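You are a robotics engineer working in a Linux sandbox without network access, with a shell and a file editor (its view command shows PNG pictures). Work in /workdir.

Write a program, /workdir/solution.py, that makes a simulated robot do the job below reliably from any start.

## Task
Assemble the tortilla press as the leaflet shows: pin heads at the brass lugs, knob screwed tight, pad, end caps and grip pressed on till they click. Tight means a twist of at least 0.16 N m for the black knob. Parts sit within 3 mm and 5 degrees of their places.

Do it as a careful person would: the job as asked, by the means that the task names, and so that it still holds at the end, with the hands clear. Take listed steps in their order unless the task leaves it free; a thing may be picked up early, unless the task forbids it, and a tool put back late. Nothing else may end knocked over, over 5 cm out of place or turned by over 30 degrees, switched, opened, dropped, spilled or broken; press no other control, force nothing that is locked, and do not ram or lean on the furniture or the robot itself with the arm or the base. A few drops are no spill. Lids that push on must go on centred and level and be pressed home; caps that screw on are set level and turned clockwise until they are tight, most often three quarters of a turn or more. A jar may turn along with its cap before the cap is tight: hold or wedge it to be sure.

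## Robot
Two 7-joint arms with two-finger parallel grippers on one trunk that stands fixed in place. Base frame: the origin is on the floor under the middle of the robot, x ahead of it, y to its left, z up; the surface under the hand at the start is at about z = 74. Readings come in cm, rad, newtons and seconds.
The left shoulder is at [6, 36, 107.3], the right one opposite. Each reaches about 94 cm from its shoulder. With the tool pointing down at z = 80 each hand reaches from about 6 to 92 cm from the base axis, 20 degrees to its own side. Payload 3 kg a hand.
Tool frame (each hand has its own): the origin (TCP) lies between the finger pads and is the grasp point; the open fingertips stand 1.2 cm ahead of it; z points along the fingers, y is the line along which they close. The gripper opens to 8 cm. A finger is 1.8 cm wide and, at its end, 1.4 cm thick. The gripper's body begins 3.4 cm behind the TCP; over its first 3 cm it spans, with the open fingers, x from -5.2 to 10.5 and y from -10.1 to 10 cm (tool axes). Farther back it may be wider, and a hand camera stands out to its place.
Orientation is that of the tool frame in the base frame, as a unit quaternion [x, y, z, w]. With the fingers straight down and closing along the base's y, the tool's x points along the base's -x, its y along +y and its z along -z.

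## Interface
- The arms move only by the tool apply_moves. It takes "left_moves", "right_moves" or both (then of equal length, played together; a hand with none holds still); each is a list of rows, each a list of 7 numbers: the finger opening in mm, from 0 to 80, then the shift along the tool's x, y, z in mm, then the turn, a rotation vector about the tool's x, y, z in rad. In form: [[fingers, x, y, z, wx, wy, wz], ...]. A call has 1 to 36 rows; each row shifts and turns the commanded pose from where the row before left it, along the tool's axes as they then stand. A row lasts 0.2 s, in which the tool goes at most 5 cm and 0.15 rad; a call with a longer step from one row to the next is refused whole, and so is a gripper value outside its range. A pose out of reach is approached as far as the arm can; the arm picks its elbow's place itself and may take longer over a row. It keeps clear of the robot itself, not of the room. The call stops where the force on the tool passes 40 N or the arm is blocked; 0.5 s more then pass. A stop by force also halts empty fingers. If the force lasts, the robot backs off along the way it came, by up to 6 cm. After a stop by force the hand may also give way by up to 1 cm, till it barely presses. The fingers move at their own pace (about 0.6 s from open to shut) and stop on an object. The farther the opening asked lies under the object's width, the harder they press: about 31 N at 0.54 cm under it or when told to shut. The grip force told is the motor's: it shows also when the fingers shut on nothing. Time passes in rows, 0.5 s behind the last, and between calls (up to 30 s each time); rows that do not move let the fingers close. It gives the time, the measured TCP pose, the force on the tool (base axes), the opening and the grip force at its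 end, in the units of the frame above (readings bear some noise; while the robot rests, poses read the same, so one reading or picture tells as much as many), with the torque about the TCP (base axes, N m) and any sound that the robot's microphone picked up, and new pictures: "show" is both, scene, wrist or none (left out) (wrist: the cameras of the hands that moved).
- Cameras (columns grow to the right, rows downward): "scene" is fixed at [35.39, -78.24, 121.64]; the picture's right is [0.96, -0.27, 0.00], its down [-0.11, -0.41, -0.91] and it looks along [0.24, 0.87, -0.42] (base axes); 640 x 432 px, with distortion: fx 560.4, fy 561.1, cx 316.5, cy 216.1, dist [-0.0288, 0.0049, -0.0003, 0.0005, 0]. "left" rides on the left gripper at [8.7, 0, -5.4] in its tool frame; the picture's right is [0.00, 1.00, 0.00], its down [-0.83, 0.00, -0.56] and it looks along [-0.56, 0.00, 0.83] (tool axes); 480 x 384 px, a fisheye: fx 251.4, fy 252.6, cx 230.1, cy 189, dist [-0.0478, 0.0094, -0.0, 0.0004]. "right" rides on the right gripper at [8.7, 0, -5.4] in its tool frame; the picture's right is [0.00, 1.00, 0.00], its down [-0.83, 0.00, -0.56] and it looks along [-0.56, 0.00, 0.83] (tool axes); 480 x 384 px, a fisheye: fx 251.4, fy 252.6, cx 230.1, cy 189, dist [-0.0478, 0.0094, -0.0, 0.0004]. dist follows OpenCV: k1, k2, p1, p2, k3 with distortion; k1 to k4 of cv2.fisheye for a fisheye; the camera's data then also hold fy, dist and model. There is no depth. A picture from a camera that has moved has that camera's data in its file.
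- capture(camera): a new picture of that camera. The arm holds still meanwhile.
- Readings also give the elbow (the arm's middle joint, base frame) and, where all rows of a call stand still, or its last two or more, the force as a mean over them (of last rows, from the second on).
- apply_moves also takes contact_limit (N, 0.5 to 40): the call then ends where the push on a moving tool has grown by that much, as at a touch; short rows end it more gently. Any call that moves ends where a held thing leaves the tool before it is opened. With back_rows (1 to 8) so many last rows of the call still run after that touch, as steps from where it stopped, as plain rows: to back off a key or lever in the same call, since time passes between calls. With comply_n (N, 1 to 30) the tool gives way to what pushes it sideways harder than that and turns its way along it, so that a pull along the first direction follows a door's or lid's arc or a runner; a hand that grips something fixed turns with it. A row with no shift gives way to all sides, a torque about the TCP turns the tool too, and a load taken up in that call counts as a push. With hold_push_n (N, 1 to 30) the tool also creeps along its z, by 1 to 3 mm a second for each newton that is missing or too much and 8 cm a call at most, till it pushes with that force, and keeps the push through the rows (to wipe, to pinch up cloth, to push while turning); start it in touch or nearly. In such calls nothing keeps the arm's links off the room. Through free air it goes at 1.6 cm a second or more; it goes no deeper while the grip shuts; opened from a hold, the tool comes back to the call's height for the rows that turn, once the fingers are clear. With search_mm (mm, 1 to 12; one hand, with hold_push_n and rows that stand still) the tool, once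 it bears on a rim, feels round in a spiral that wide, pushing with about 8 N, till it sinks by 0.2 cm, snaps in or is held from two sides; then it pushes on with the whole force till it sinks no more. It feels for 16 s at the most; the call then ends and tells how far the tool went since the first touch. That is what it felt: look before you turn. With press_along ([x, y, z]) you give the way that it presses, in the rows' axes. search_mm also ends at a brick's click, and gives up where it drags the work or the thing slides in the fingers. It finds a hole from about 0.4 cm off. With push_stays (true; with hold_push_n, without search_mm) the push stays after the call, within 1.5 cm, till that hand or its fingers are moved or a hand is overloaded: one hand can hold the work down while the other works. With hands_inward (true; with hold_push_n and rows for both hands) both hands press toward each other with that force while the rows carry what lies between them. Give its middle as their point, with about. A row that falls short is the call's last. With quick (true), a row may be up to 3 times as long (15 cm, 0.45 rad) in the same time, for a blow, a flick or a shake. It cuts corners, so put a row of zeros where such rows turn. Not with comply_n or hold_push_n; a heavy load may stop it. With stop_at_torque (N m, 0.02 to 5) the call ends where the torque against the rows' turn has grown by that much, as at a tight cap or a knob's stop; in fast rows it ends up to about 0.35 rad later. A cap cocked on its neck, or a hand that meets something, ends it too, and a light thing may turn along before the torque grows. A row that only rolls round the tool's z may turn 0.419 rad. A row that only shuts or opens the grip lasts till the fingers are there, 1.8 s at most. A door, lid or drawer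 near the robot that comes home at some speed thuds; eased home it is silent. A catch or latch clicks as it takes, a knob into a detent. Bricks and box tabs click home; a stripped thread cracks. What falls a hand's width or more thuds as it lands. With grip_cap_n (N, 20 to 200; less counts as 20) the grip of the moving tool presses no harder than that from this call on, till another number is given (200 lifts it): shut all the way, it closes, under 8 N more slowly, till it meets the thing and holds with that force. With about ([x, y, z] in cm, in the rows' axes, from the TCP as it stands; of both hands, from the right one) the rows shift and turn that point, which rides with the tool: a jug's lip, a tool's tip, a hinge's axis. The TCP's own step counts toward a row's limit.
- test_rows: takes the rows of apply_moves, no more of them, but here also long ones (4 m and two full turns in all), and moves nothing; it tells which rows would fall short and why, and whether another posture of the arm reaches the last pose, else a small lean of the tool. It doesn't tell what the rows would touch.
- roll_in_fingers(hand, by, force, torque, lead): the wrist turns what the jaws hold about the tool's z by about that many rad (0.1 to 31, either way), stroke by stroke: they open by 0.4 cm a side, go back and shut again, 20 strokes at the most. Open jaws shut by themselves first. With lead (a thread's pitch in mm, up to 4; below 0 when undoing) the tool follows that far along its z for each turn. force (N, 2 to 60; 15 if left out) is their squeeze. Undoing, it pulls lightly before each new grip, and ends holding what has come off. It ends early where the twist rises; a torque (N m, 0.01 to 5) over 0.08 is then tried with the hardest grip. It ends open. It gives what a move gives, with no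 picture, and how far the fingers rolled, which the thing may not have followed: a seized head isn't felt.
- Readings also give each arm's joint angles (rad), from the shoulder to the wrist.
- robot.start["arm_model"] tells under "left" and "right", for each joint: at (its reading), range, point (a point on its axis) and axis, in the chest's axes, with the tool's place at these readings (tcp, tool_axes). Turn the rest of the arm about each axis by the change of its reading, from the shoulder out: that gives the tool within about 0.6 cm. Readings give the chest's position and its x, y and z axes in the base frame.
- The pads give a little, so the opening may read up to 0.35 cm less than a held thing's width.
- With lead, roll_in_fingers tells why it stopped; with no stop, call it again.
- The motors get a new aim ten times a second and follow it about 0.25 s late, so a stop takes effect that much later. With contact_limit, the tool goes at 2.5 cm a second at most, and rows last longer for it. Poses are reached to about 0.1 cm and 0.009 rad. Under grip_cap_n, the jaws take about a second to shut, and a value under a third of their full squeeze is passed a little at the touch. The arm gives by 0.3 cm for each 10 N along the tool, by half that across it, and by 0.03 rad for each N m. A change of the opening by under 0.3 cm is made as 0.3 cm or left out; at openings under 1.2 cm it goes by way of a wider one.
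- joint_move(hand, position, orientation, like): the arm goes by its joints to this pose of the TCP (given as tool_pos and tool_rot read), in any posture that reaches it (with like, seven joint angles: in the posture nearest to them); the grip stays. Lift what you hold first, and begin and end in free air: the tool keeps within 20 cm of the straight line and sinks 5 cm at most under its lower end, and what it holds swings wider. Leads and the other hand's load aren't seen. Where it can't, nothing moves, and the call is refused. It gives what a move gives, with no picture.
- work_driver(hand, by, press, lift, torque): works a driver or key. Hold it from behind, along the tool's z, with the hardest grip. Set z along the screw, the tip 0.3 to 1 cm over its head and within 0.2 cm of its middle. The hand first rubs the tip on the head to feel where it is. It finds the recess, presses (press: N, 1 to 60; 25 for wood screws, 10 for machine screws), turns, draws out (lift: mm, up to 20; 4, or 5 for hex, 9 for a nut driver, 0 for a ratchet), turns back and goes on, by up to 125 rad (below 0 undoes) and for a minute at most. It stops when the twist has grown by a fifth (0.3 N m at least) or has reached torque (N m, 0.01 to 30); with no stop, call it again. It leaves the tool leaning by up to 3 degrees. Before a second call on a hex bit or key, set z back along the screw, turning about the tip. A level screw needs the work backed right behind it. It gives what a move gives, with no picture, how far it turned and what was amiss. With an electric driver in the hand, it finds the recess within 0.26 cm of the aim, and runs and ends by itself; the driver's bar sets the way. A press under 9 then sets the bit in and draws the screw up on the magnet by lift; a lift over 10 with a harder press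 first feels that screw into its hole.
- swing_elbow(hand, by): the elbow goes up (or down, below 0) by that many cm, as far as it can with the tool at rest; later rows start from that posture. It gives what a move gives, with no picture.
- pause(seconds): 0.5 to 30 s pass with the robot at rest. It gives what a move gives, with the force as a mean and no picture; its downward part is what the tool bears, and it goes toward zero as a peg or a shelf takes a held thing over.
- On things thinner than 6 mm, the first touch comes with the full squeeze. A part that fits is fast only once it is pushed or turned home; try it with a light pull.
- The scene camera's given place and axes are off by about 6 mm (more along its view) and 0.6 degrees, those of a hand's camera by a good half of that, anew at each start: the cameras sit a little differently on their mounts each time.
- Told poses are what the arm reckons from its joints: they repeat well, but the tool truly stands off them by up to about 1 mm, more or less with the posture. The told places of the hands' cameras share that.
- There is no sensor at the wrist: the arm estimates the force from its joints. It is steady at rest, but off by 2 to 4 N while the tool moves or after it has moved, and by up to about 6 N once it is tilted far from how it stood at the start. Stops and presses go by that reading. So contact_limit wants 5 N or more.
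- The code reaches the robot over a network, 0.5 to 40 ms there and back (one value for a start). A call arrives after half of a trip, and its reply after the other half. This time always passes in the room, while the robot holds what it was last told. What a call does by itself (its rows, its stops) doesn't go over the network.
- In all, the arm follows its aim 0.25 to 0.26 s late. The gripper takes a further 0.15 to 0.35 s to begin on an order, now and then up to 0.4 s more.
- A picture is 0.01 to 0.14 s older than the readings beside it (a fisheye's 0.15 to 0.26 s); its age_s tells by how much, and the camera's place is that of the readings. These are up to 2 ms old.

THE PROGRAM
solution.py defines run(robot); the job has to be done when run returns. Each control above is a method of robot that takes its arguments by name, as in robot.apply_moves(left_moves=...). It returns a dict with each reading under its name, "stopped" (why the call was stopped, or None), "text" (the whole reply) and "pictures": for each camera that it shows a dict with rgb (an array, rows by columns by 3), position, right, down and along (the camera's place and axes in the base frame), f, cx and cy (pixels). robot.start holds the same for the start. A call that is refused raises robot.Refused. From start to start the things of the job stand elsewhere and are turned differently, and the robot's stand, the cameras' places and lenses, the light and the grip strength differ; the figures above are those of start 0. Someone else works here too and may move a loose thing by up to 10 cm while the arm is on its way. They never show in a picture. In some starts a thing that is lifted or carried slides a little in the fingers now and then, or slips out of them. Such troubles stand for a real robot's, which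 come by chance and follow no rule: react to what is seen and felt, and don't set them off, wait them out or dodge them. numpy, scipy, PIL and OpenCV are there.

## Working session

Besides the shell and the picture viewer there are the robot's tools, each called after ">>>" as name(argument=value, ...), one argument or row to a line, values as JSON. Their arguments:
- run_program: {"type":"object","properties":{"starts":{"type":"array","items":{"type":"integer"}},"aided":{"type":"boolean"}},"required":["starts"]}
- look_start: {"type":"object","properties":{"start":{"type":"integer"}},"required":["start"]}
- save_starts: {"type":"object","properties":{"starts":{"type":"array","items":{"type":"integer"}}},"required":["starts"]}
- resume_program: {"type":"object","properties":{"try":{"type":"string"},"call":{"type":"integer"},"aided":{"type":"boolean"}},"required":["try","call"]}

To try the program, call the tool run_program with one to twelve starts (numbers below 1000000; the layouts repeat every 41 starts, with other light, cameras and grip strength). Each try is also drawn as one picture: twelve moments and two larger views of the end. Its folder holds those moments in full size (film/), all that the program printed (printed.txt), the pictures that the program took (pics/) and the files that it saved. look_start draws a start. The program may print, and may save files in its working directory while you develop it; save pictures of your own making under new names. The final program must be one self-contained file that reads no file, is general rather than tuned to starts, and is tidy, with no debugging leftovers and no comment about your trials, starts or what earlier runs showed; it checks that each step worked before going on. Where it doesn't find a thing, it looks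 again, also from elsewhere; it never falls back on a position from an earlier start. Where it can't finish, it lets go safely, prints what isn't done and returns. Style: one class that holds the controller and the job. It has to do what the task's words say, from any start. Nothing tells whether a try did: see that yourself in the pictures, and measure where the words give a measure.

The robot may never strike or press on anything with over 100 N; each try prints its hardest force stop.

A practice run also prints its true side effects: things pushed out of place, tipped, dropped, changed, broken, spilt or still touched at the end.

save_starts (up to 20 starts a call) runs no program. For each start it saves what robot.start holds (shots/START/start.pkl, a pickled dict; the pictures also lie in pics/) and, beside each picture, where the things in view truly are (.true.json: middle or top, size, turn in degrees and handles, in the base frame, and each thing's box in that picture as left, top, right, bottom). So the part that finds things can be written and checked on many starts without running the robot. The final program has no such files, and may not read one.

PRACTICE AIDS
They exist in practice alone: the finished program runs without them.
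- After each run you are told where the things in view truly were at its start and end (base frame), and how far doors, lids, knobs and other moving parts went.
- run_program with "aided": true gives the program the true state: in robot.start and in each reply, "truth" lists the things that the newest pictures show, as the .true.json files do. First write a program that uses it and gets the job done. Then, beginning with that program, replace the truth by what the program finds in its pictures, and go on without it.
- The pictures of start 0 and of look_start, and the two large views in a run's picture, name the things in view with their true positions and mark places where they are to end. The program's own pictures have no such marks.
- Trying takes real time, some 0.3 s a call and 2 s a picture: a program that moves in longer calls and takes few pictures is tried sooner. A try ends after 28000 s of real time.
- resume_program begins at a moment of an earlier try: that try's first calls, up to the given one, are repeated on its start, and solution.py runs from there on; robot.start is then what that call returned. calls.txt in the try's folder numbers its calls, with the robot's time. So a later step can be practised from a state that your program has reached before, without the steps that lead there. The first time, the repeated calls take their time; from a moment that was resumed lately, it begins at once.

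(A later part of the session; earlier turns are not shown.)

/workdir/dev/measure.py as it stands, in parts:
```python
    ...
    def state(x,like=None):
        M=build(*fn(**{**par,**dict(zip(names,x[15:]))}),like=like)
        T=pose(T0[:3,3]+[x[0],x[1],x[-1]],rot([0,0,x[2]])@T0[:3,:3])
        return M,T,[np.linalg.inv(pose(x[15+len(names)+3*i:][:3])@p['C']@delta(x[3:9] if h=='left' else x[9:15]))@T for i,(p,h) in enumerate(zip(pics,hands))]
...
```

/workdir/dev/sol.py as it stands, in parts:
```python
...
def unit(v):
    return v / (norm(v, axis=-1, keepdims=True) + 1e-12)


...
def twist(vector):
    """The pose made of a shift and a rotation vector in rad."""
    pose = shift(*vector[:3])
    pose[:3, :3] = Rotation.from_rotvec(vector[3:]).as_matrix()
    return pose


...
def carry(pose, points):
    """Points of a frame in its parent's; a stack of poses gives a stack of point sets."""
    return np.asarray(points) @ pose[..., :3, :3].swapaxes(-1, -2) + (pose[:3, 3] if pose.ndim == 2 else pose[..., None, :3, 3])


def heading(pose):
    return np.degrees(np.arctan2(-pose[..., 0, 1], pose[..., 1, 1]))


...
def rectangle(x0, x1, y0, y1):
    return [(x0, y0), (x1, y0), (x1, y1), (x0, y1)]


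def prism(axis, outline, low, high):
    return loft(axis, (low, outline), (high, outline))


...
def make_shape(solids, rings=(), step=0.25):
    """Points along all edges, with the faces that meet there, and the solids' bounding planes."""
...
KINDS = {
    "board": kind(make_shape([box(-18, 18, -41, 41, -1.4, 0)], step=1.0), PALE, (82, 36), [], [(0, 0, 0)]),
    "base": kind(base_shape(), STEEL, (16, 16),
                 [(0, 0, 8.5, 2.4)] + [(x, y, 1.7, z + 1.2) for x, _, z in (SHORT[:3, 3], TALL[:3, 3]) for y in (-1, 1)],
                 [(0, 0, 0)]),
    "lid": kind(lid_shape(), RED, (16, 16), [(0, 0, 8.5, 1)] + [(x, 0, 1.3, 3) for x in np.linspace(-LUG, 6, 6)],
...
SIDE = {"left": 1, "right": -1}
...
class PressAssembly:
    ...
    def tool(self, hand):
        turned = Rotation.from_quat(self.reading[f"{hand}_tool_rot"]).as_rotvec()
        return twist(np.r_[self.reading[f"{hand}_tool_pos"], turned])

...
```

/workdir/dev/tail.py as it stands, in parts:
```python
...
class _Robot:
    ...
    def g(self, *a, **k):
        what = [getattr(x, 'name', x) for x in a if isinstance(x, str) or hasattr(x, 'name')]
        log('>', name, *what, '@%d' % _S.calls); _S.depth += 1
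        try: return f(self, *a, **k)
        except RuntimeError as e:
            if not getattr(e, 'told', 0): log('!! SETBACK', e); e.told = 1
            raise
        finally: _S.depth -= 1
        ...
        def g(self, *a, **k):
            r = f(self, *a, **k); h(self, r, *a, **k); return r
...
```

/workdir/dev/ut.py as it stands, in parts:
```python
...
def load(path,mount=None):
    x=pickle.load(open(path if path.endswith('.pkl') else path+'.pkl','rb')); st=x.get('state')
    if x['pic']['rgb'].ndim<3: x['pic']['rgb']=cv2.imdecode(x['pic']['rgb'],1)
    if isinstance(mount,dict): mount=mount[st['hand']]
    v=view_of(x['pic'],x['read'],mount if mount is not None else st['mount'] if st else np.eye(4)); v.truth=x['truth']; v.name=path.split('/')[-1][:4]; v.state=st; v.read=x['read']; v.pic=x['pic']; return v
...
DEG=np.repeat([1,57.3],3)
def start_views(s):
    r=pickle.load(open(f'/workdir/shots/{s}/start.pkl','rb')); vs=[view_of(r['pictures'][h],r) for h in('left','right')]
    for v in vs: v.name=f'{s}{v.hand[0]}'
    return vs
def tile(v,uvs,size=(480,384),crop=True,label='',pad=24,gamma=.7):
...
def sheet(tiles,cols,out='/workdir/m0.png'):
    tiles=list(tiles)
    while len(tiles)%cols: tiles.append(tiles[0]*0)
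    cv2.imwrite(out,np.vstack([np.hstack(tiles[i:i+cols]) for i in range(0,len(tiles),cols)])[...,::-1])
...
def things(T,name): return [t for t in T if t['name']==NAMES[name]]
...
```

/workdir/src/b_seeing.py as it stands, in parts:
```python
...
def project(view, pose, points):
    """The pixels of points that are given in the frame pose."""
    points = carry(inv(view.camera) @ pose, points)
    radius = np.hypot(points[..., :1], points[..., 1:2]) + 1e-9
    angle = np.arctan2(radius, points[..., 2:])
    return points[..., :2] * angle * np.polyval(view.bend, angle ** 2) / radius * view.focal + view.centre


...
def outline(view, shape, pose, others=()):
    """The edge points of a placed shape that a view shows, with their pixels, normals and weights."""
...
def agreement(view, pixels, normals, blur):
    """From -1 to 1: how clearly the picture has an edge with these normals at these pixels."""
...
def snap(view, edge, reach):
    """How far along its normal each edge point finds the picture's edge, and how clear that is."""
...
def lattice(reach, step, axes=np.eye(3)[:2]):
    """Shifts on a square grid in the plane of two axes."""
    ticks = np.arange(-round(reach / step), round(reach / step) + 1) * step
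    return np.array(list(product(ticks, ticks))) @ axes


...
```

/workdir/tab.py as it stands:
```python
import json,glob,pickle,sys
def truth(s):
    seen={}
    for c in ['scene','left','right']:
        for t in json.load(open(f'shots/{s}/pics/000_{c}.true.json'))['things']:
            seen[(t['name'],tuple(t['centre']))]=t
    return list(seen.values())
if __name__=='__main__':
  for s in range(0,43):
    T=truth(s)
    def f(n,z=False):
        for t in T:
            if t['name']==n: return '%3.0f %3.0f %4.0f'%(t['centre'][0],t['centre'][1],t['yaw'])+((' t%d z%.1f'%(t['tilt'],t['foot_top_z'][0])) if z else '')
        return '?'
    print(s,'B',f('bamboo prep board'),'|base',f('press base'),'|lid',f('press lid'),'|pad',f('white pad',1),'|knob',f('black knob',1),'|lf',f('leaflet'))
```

```bash
cd /workdir; cat > /tmp/a.py <<'E'
from ut import *
tiles=[]
for run,ns in (('025_start38',(30,31,35)),('025_start3',(27,28,31))):
  for n in ns:
    v=load('runs/%s/v%03d'%(run,n)); w=load('runs/%s/v%03d'%(run,n+1))
    t=min(things(v.truth,'pin'),key=lambda t:norm(v.tool[:3,3]-t['centre'])); print(t, carry(inv(v.tool),t['centre']))
    box_=project(v,v.tool,np.array([[-7,-1.5,.3],[1,2,1.3],[1,-2,1.3]]))
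    P=v.tool@w.state['held'][2] if w.state['held'] else None
    px=[box_,project(v,P,outline(v,KINDS['pin'].shape,P).points)]
    tiles.append(tile(v,px,size=(480,480),pad=10))
sheet(tiles,3)
E
./py /tmp/a.py
```

```text
{'name': 'steel pin', 'centre': [52.3, -8.5, 87.4], 'size': [1.8, 1.8, 6.9], 'yaw': -133.0, 'tilt': 93, 'foot_top_z': [86.2, 88.6]} [-3.43 -0.07  0.53]
{'name': 'steel pin', 'centre': [58.5, -18.1, 79.1], 'size': [1.8, 1.8, 6.9], 'yaw': -140.0, 'tilt': 94, 'foot_top_z': [77.7, 80.4]} [-3.4  -0.03  0.5 ]
{'name': 'steel pin', 'centre': [58.8, -18.5, 79.3], 'size': [1.8, 1.8, 6.9], 'yaw': -136.0, 'tilt': 93, 'foot_top_z': [78.0, 80.5]} [-3.38 -0.06  0.53]
{'name': 'steel pin', 'centre': [52.7, -7.4, 87.5], 'size': [1.8, 1.8, 6.9], 'yaw': -162.0, 'tilt': 89, 'foot_top_z': [86.4, 88.7]} [-3.24  0.04  0.4 ]
{'name': 'steel pin', 'centre': [50.3, -18.6, 79.1], 'size': [1.8, 1.8, 6.9], 'yaw': -167.0, 'tilt': 91, 'foot_top_z': [78.0, 80.3]} [-3.21  0.08  0.42]
{'name': 'steel pin', 'centre': [49.0, -13.5, 79.1], 'size': [1.8, 1.8, 6.9], 'yaw': -163.0, 'tilt': 89, 'foot_top_z': [78.0, 80.3]} [-3.25  0.03  0.31]Traceback (most recent call last):
    m, n = a.shape[-2:]
    ^^^^
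ValueError: not enough values to unpack (expected 2, got 0)

During handling of the above exception, another exception occurred:

Traceback (most recent call last):
  File "/tmp/a.py", line 9, in <module>
    px=[box_,project(v,P,outline(v,KINDS['pin'].shape,P).points)]
                         ~~~~~~~^^^^^^^^^^^^^^^^^^^^^^^^
  File "/workdir/dev/sol.py", line 295, in outline
    eye = carry(inv(pose), view.camera[:3, 3])
                ~~~^^^^^^
numpy.linalg.LinAlgError: 0-dimensional array given. Array must be at least two-dimensional
```

View /workdir/m0.png

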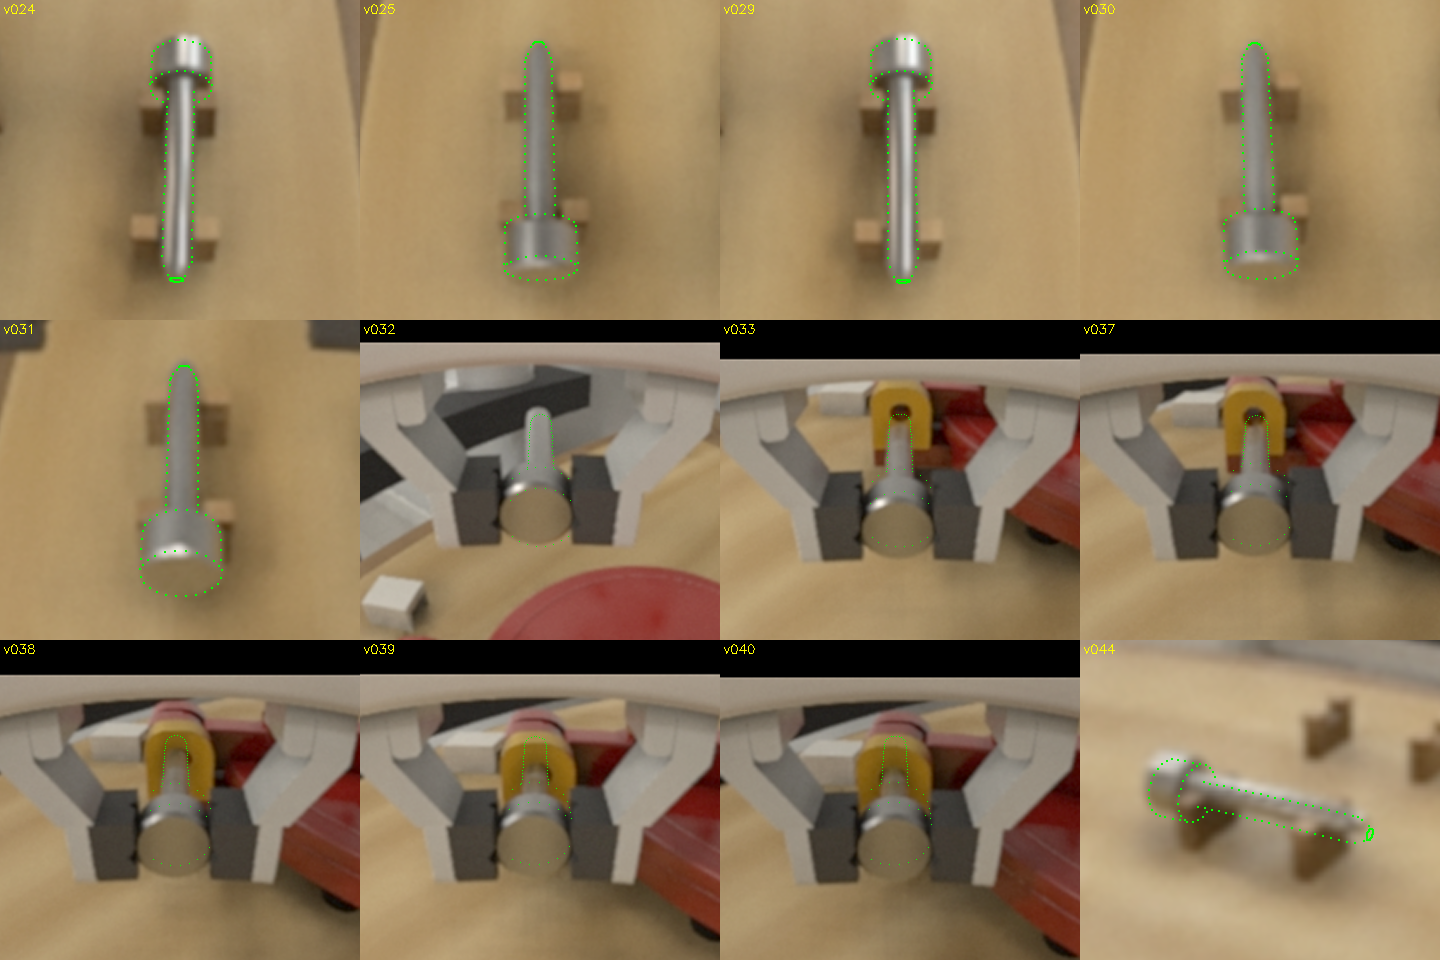

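```bash
cd /workdir; sed -i "s/P=v.tool@w.state\['held'\]\[2\] if w.state\['held'\] else None/P=v.tool@(w.state['held'] or v.state['held'])[2]/" /tmp/a.py; ./py /tmp/a.py >/dev/null
```

```text
(no output)
```

View /workdir/m0.png

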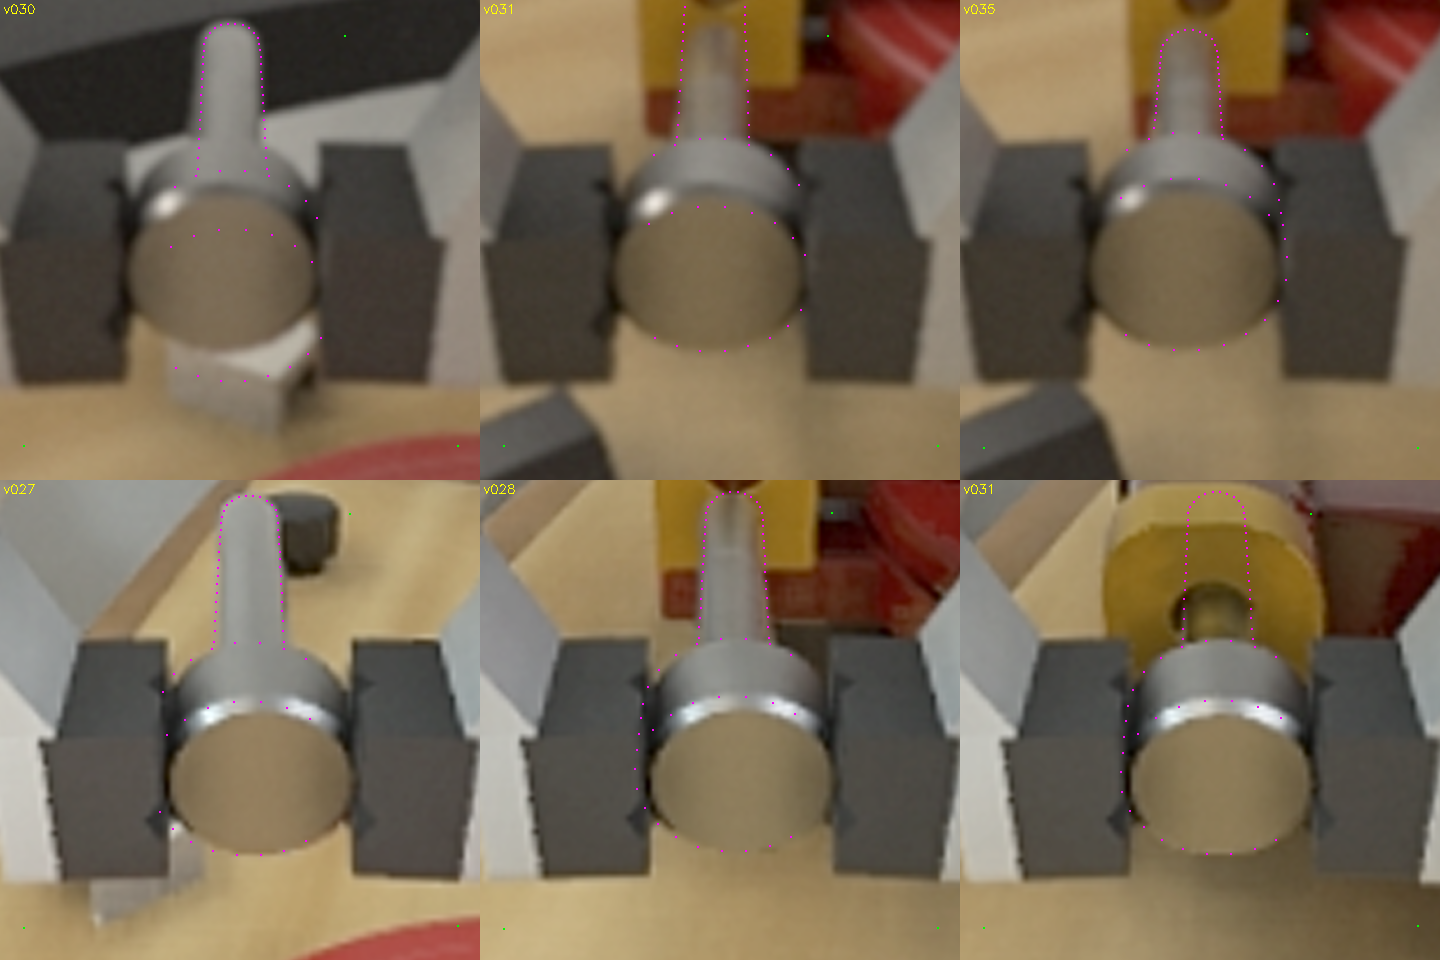

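```bash
cd /workdir; cat > /tmp/a.py <<'E'
from ut import *
tiles=[]
for run,ns in (('025_start3',(9,26,27)),('025_start38',(12,29,31))):
  for n in ns:
    v=load('runs/%s/v%03d'%(run,n),pickle.load(open('runs/%s/v030.pkl'%run,'rb'))['state']['mount']); o=v.opening/2
    box_=project(v,v.tool,np.array([[-1,o-.3,-1.5],[1,o+2,1.3],[1,o-.3,1.3]]))
    S=make_shape([prism(Z,rectangle(-.92,.92,o,o+1),-.8,1.1)],step=.1); v.screens=[]
    tiles.append(tile(v,[box_,project(v,v.tool,outline(v,S,v.tool).points)],size=(480,480),pad=10))
sheet(tiles,3)
E
./py /tmp/a.py
```

```text
(no output)
```

View /workdir/m0.png

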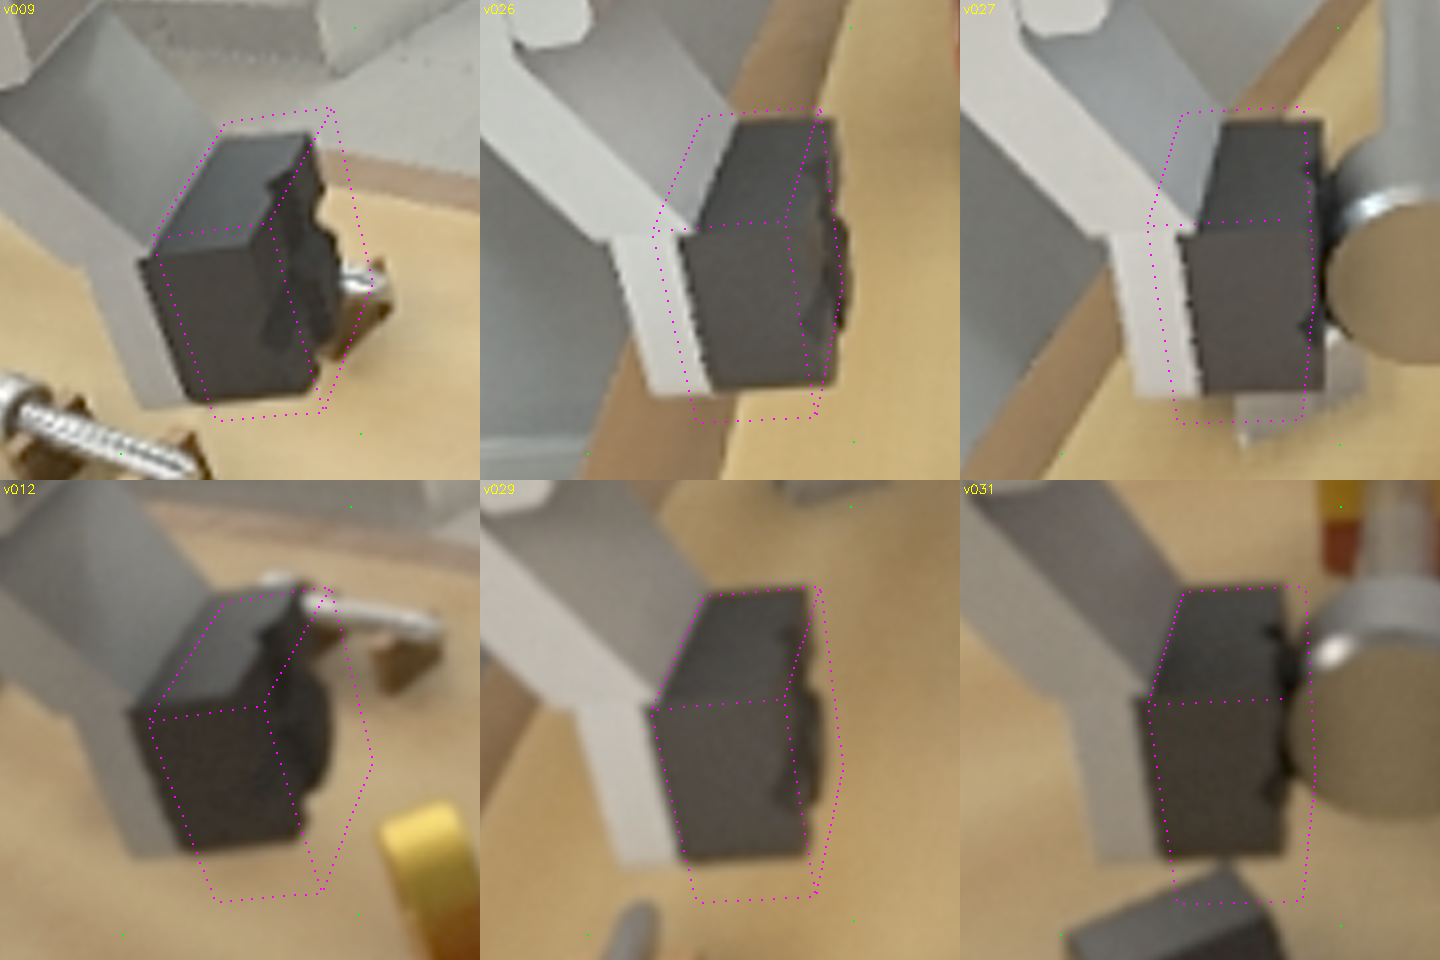

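```bash
cd /workdir; cat > dev/pads.py <<'E'
from ut import *
I=np.eye(4)
cams=[[v] for s in range(43) for v in start_views(s)]
for run in ('024_start38','025_start3'):
    vs=[load('runs/%s/v%03d'%(run,n),I) for n in range(1,60,1)]
    for h in SIDE: cams.append([v for v in vs if v.hand==h and v.opening<7.9][:8]+[v for v in vs if v.hand==h and v.opening>7.9][:4])
names='a ztop ztip i w0 w1 w2 b g0 g1'.split(); d=np.array([.88,-.85,.88,0,1.0,.9,.9,.88,1.6,1.4])
def segs(d,o):
    a,zt,zp,i,w0,w1,w2,b,g0,g1=d
    S=[((a,i,zp),(a,w1,zp)),((a,w0,zt),(a,w1,zp)),((-b,i,zt),(-b,w2,zt)),((-b,w2,zt),(a,w2,zt)),((a,i,zt),(a,w0,zt)),((a,i,zt),(a,i,zp)),((a,g0,zt),(a,g1,zp))]
    t=np.linspace(.2,.8,5)[:,None]; P=[];T=[]
    for s in(-1,1):
        for p,q in S:
            p,q=(np.array([x[0],s*(o/2+x[1]),x[2]]) for x in(p,q)); P.append(p+t*(q-p)); T.append(0*t+unit(q-p))
    return np.vstack(P),np.vstack(T)
def px(v,m,P): return project(v,v.camera@inv(twist(m))@inv(v.camera)@v.tool,P)
ms=np.zeros((len(cams),6)); sig=np.r_[.2,.2,.3,[.004]*3]
for it,reach in enumerate((12,10,8,6,5,4,3,3,2,2,2)):
    n=len(d); H=np.diag(np.r_[[1/.3**2]*n,np.tile(1/sig**2,len(cams))]); g=np.r_[np.zeros(n),-(ms/sig**2).ravel()]; stats=[]
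    for c,vs in enumerate(cams):
        for v in vs:
            P,T=segs(d,v.opening); p=px(v,ms[c],P); nr=unit((px(v,ms[c],P+.05*T)-p)[:,::-1]*[-1,1])
            off,cl=snap(v,SimpleNamespace(pixels=p,normals=nr),reach)
            J=np.column_stack([((px(v,ms[c],segs(d+e,v.opening)[0])-p)*nr).sum(1)/1e-4*(it>2) for e in np.eye(n)*1e-4]+[((px(v,ms[c]+e,P)-p)*nr).sum(1)/1e-4 for e in np.eye(6)*1e-4])
            w=cl/(1+(off*2.5/reach)**2); ix=np.r_[:n,n+6*c:n+6*c+6]; H[np.ix_(ix,ix)]+=J.T*w@J; g[ix]+=J.T*w@off; stats.append((off,cl))
    x=np.linalg.solve(H,g); d=d+x[:n]; ms+=x[n:].reshape(-1,6)
print(dict(zip(names,np.round(d,3)))); off,cl=np.array(stats).transpose(1,0,2).reshape(2,-1,2,7,5)
print('clarity',cl.mean((0,1,3)),'rms',np.sqrt((cl*off**2).sum((0,1,3))/cl.sum((0,1,3))))
print('mean',ms[:86].mean(0)*DEG,'sd',ms[:86].std(0)*DEG); print(ms[86:]*DEG); print(ms[[76,77,6,7]]*DEG)
pickle.dump((d,ms),open('/tmp/pads.pkl','wb'))
sheet([tile(v,[px(v,ms[c],segs(d,v.opening)[0][35:])],size=(240,240),pad=16) for c in (0,5,11,20,33,41,52,63,70,77,80,85,86,87,88,89,14,27) for v in cams[c][:1]],6)
E
./py dev/pads.py
```

```text
{'a': np.float64(0.92), 'ztop': np.float64(-0.633), 'ztip': np.float64(0.86), 'i': np.float64(-0.047), 'w0': np.float64(0.923), 'w1': np.float64(0.914), 'w2': np.float64(0.823), 'b': np.float64(0.852), 'g0': np.float64(1.433), 'g1': np.float64(1.425)}
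clarity [0.76 0.75 0.69 0.67 0.41 0.32 0.61] rms [0.81 0.55 0.74 0.67 0.63 1.03 0.62]
mean [-0.01  0.   -0.    0.01 -0.01 -0.02] sd [0.12 0.2  0.29 0.05 0.07 0.16]
[[ 0.3  -0.21  0.94 -0.24 -0.7   0.12]
 [-0.25 -0.05 -0.01 -0.14  0.24 -0.21]
 [ 0.27 -0.17 -0.13 -0.05 -0.22 -0.2 ]
 [ 0.37  0.04 -0.43 -0.05 -0.48  0.42]]
[[-0.04 -0.22  0.66  0.1  -0.1  -0.13]
 [ 0.02 -0.08  0.04 -0.01  0.07  0.09]
 [ 0.22 -0.13 -0.15  0.02 -0.04 -0.28]
 [ 0.06 -0.14 -0.55 -0.    0.06  0.06]]
```

View /workdir/m0.png

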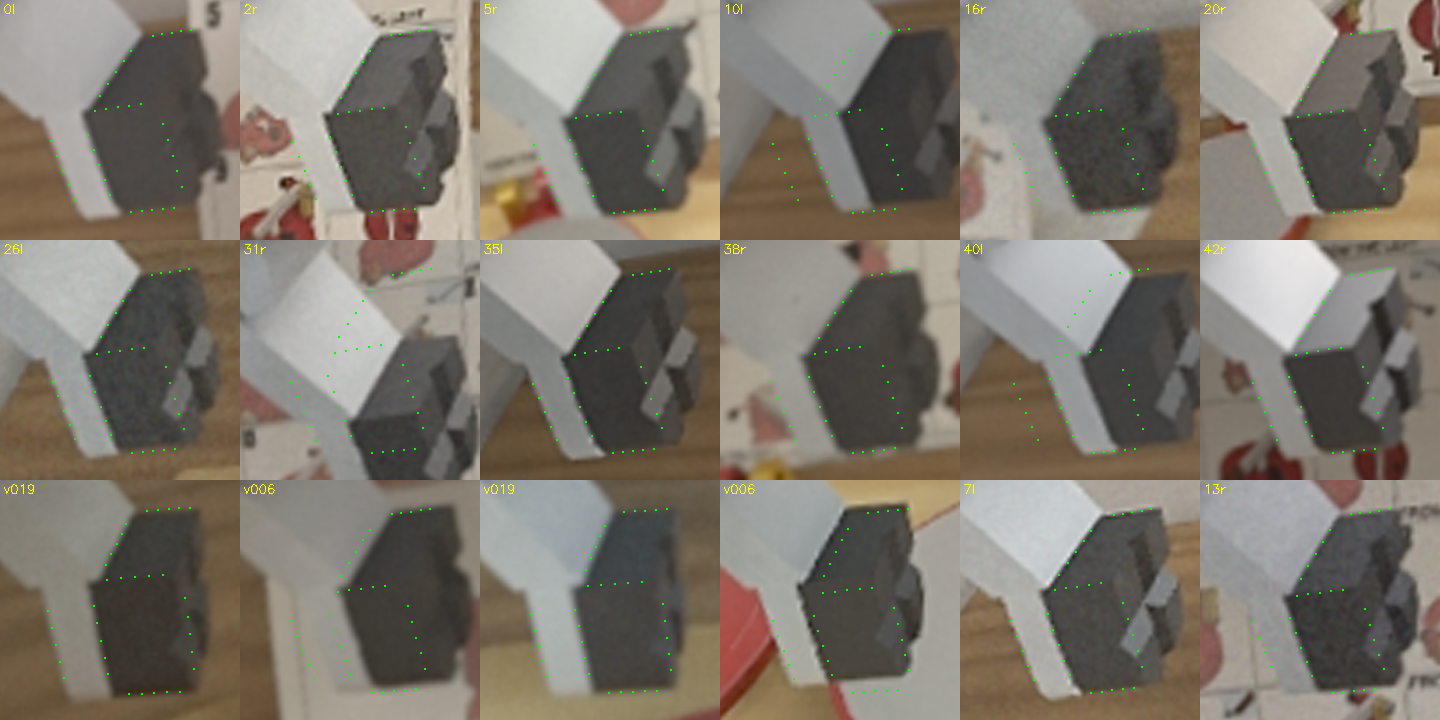

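```bash
cd /workdir; python3 - <<'E'
p='dev/pads.py'; s=open(p).read()
s=s.replace("d=np.array([.88,-.85,.88,0,1.0,.9,.9,.88,1.6,1.4])","d=np.array([.92,-.63,.86,-.05,.92,.9,.82,.85,1.43,1.42])")
s=s.replace("for it,reach in enumerate((12,10,8,6,5,4,3,3,2,2,2)):","""tk=np.arange(-1,1.01,.1); moves=np.array(list(product(tk,tk,tk*1.3)))
for c,vs in enumerate(cams):
    tot=0
    for v in vs:
        P,T=segs(d,v.opening); p=px(v,ms[c],P); nr=unit((px(v,ms[c],P+.05*T)-p)[:,::-1]*[-1,1])
        sl=np.array([px(v,e,P)-p for e in np.eye(6)[:3]*.1])*10
        tot=tot+agreement(v,p+np.tensordot(moves,sl,1),nr,1.5).mean(1)
    ms[c,:3]=moves[tot.argmax()]
for it,reach in enumerate((4,3,3,3,3,2,2,2,2)):""").replace("*(it>2)","*(it>0)")
open(p,'w').write(s)
E
./py dev/pads.py
```

```text
{'a': np.float64(0.989), 'ztop': np.float64(-0.614), 'ztip': np.float64(0.866), 'i': np.float64(-0.027), 'w0': np.float64(0.915), 'w1': np.float64(0.904), 'w2': np.float64(0.818), 'b': np.float64(0.773), 'g0': np.float64(1.42), 'g1': np.float64(1.414)}
clarity [0.84 0.9  0.78 0.8  0.48 0.34 0.69] rms [0.6  0.48 0.54 0.6  0.56 0.94 0.54]
mean [ 0.01  0.01 -0.01  0.01  0.01 -0.02] sd [0.22 0.25 0.43 0.06 0.09 0.18]
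[[ 0.31 -0.25  0.95 -0.24 -0.75  0.24]
 [-0.16 -0.02  0.21 -0.21  0.25 -0.06]
 [ 0.27 -0.23 -0.14 -0.02 -0.22 -0.19]
 [ 0.35 -0.   -0.41 -0.02 -0.58 -0.03]]
[[ 0.11 -0.17  0.89  0.05 -0.06 -0.19]
 [ 0.02 -0.14  0.03  0.01  0.08  0.09]
 [ 0.22 -0.2  -0.16  0.04 -0.03 -0.22]
 [ 0.05 -0.2  -0.55  0.01  0.07  0.06]]
```

View /workdir/m0.png

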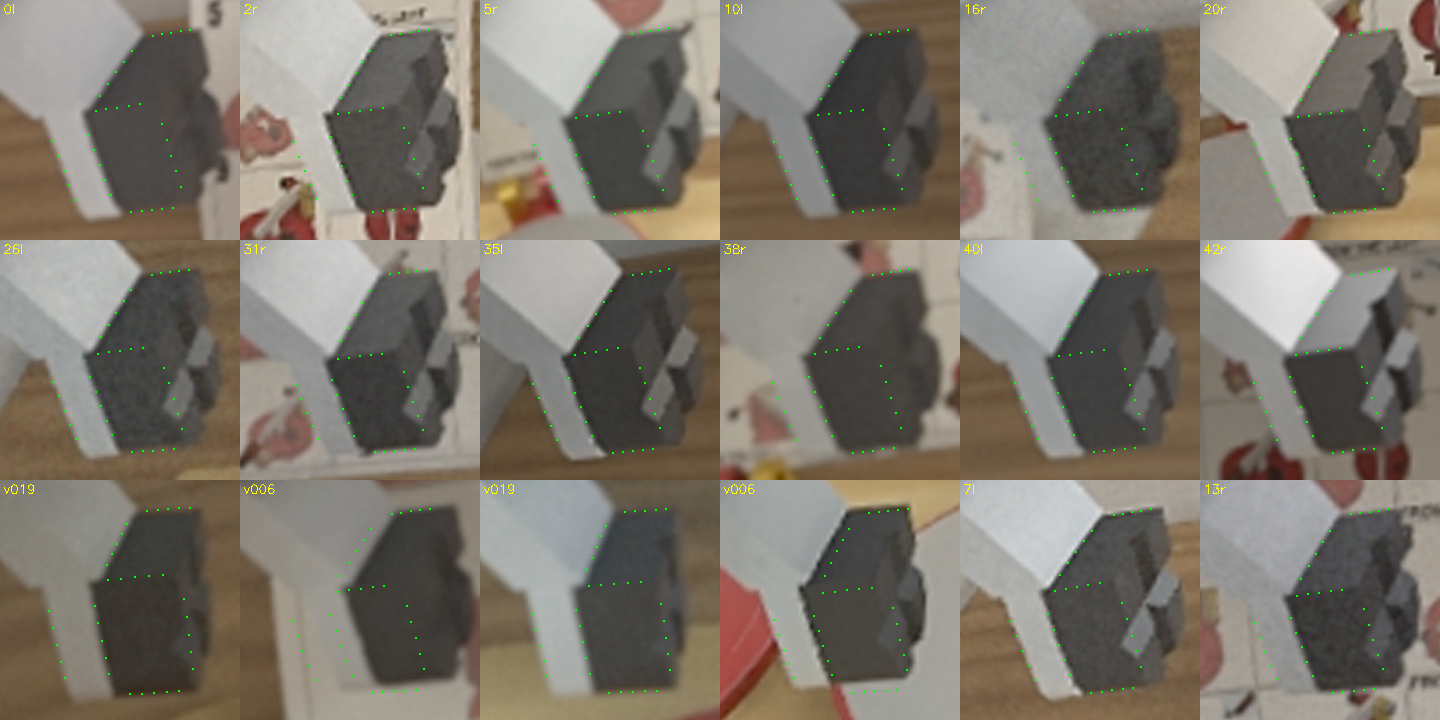

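```bash
cd /workdir; cat > /tmp/a.py <<'E'
from ut import *
src=open('dev/pads.py').read(); exec(src[src.index('def segs'):src.index('ms=np.zeros')])
d,ms=pickle.load(open('/tmp/pads.pkl','rb')); I=np.eye(4)
for run,s in (('024_start38',38),('025_start3',3)):
  for hi,h in enumerate(SIDE):
    m=ms[2*s+hi]
    for n in range(1,48):
        v=load('runs/%s/v%03d'%(run,n),I)
        if v.hand!=h or (v.opening>7.9 and n%4): continue
        P,T=segs(d,v.opening); out=[]
        for sl in (slice(0,35),slice(35,70)):
            Q=P[sl]; p=px(v,m,Q); nr=unit((px(v,m,Q+.05*T[sl])-p)[:,::-1]*[-1,1]); J=np.array([px(v,m,Q+e)-p for e in np.array([[0,1,0],[.56,0,.83]])*.1])*10
            mv=lattice(.5,.02,np.eye(2)); sc=agreement(v,p+np.tensordot(mv,J,1),nr,1.)@np.repeat([1,1,1,1,.3,0,.7],5); out+=[*mv[sc.argmax()]]
        print(run[-2:],h[0],n,'op %.2f'%v.opening,'centre %.2f widen %.2f vert %.2f %.2f'%((out[0]+out[2])/2,out[2]-out[0],out[1],out[3]), 'yaw %.0f'%heading(v.tool),v.state['held'] and v.state['held'][0] or '')
E
./py /tmp/a.py
```

```text
38 l 4 op 8.00 centre -0.02 widen -0.04 vert -0.06 -0.06 yaw 1 
38 l 8 op 8.00 centre 0.03 widen -0.06 vert -0.08 -0.08 yaw 45 
38 l 16 op 8.00 centre -0.01 widen -0.14 vert -0.12 -0.10 yaw 147 
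38 l 19 op 3.60 centre -0.06 widen 0.00 vert -0.02 -0.04 yaw -30 
38 l 20 op 1.59 centre -0.12 widen -0.04 vert -0.10 -0.08 yaw -135 lid
38 l 21 op 1.59 centre -0.12 widen -0.04 vert -0.08 -0.10 yaw -135 lid
38 l 28 op 8.00 centre 0.07 widen -0.06 vert -0.06 -0.06 yaw 44 
38 r 6 op 6.30 centre 0.00 widen 0.00 vert -0.02 0.04 yaw 0 
38 r 12 op 8.00 centre 0.05 widen -0.14 vert -0.04 -0.04 yaw -55 
38 r 24 op 8.00 centre 0.11 widen -0.22 vert -0.04 -0.02 yaw -88 
38 r 26 op 3.69 centre 0.13 widen 0.10 vert 0.08 0.10 yaw 89 
38 r 31 op 3.67 centre 0.13 widen 0.10 vert 0.10 0.08 yaw 91 
38 r 32 op 1.66 centre 0.24 widen 0.04 vert 0.08 0.08 yaw 134 pin
38 r 33 op 1.66 centre 0.25 widen 0.02 vert 0.08 0.10 yaw 135 pin
38 r 34 op 1.68 centre 0.25 widen -0.06 vert 0.04 0.02 yaw -135 pin
38 r 35 op 1.68 centre 0.06 widen 0.04 vert 0.06 0.06 yaw 45 pin
38 r 36 op 1.68 centre 0.24 widen 0.00 vert 0.10 0.06 yaw 134 pin
38 r 37 op 1.68 centre 0.26 widen 0.00 vert 0.06 0.08 yaw 134 pin
38 r 38 op 1.68 centre 0.25 widen 0.06 vert 0.10 0.08 yaw 135 pin
38 r 39 op 1.68 centre 0.25 widen 0.02 vert 0.10 0.12 yaw 134 pin
38 r 40 op 1.68 centre 0.23 widen 0.02 vert 0.10 0.10 yaw 135 pin
38 r 41 op 1.68 centre 0.08 widen 0.00 vert 0.06 0.08 yaw 55 pin
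38 r 44 op 8.00 centre 0.28 widen -0.04 vert -0.12 -0.02 yaw -150 
t3 l 4 op 8.00 centre 0.00 widen 0.00 vert -0.04 -0.04 yaw 1 
t3 l 16 op 8.00 centre 0.22 widen -0.04 vert 0.00 -0.02 yaw 139 
t3 l 19 op 3.61 centre -0.03 widen 0.02 vert 0.00 -0.02 yaw -3 
t3 l 20 op 1.59 centre -0.01 widen 0.06 vert -0.04 -0.04 yaw 14 lid
t3 l 21 op 1.59 centre 0.02 widen 0.04 vert 0.00 0.00 yaw 15 lid
t3 l 44 op 8.00 centre 0.06 widen 0.04 vert 0.04 0.04 yaw 52 
t3 r 6 op 6.30 centre -0.02 widen -0.04 vert 0.00 0.00 yaw 0 
t3 r 8 op 8.00 centre -0.03 widen -0.02 vert 0.02 0.00 yaw 15 
t3 r 12 op 8.00 centre 0.14 widen 0.08 vert 0.08 0.06 yaw -63 
t3 r 24 op 8.00 centre 0.12 widen 0.04 vert 0.12 0.14 yaw -89 
t3 r 26 op 3.67 centre -0.16 widen 0.12 vert 0.12 0.14 yaw 90 
t3 r 27 op 1.66 centre -0.23 widen 0.06 vert 0.14 0.14 yaw 105 pin
t3 r 28 op 1.66 centre -0.22 widen 0.00 vert 0.14 0.12 yaw 105 pin
t3 r 29 op 1.66 centre -0.19 widen 0.02 vert 0.12 0.14 yaw 105 pin
t3 r 30 op 1.66 centre -0.19 widen 0.02 vert 0.16 0.16 yaw 105 pin
t3 r 31 op 1.66 centre -0.24 widen 0.04 vert 0.14 0.16 yaw 105 pin
t3 r 32 op 8.00 centre 0.17 widen 0.14 vert 0.10 0.08 yaw -70 
t3 r 36 op 3.74 centre -0.23 widen 0.06 vert 0.10 0.10 yaw 93 
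t3 r 37 op 1.74 centre -0.23 widen 0.06 vert 0.12 0.12 yaw 105 cap
t3 r 38 op 1.74 centre -0.22 widen 0.04 vert 0.14 0.14 yaw 105 cap
t3 r 39 op 1.74 centre -0.21 widen 0.10 vert 0.12 0.16 yaw 105 cap
t3 r 40 op 8.00 centre 0.17 widen 0.06 vert 0.06 0.10 yaw -71 
t3 r 45 op 4.20 centre -0.10 widen 0.04 vert 0.02 0.02 yaw 51 
t3 r 46 op 2.22 centre -0.07 widen 0.10 vert 0.02 0.02 yaw 14 pad
t3 r 47 op 2.22 centre -0.03 widen 0.06 vert 0.04 0.08 yaw 13 pad
```

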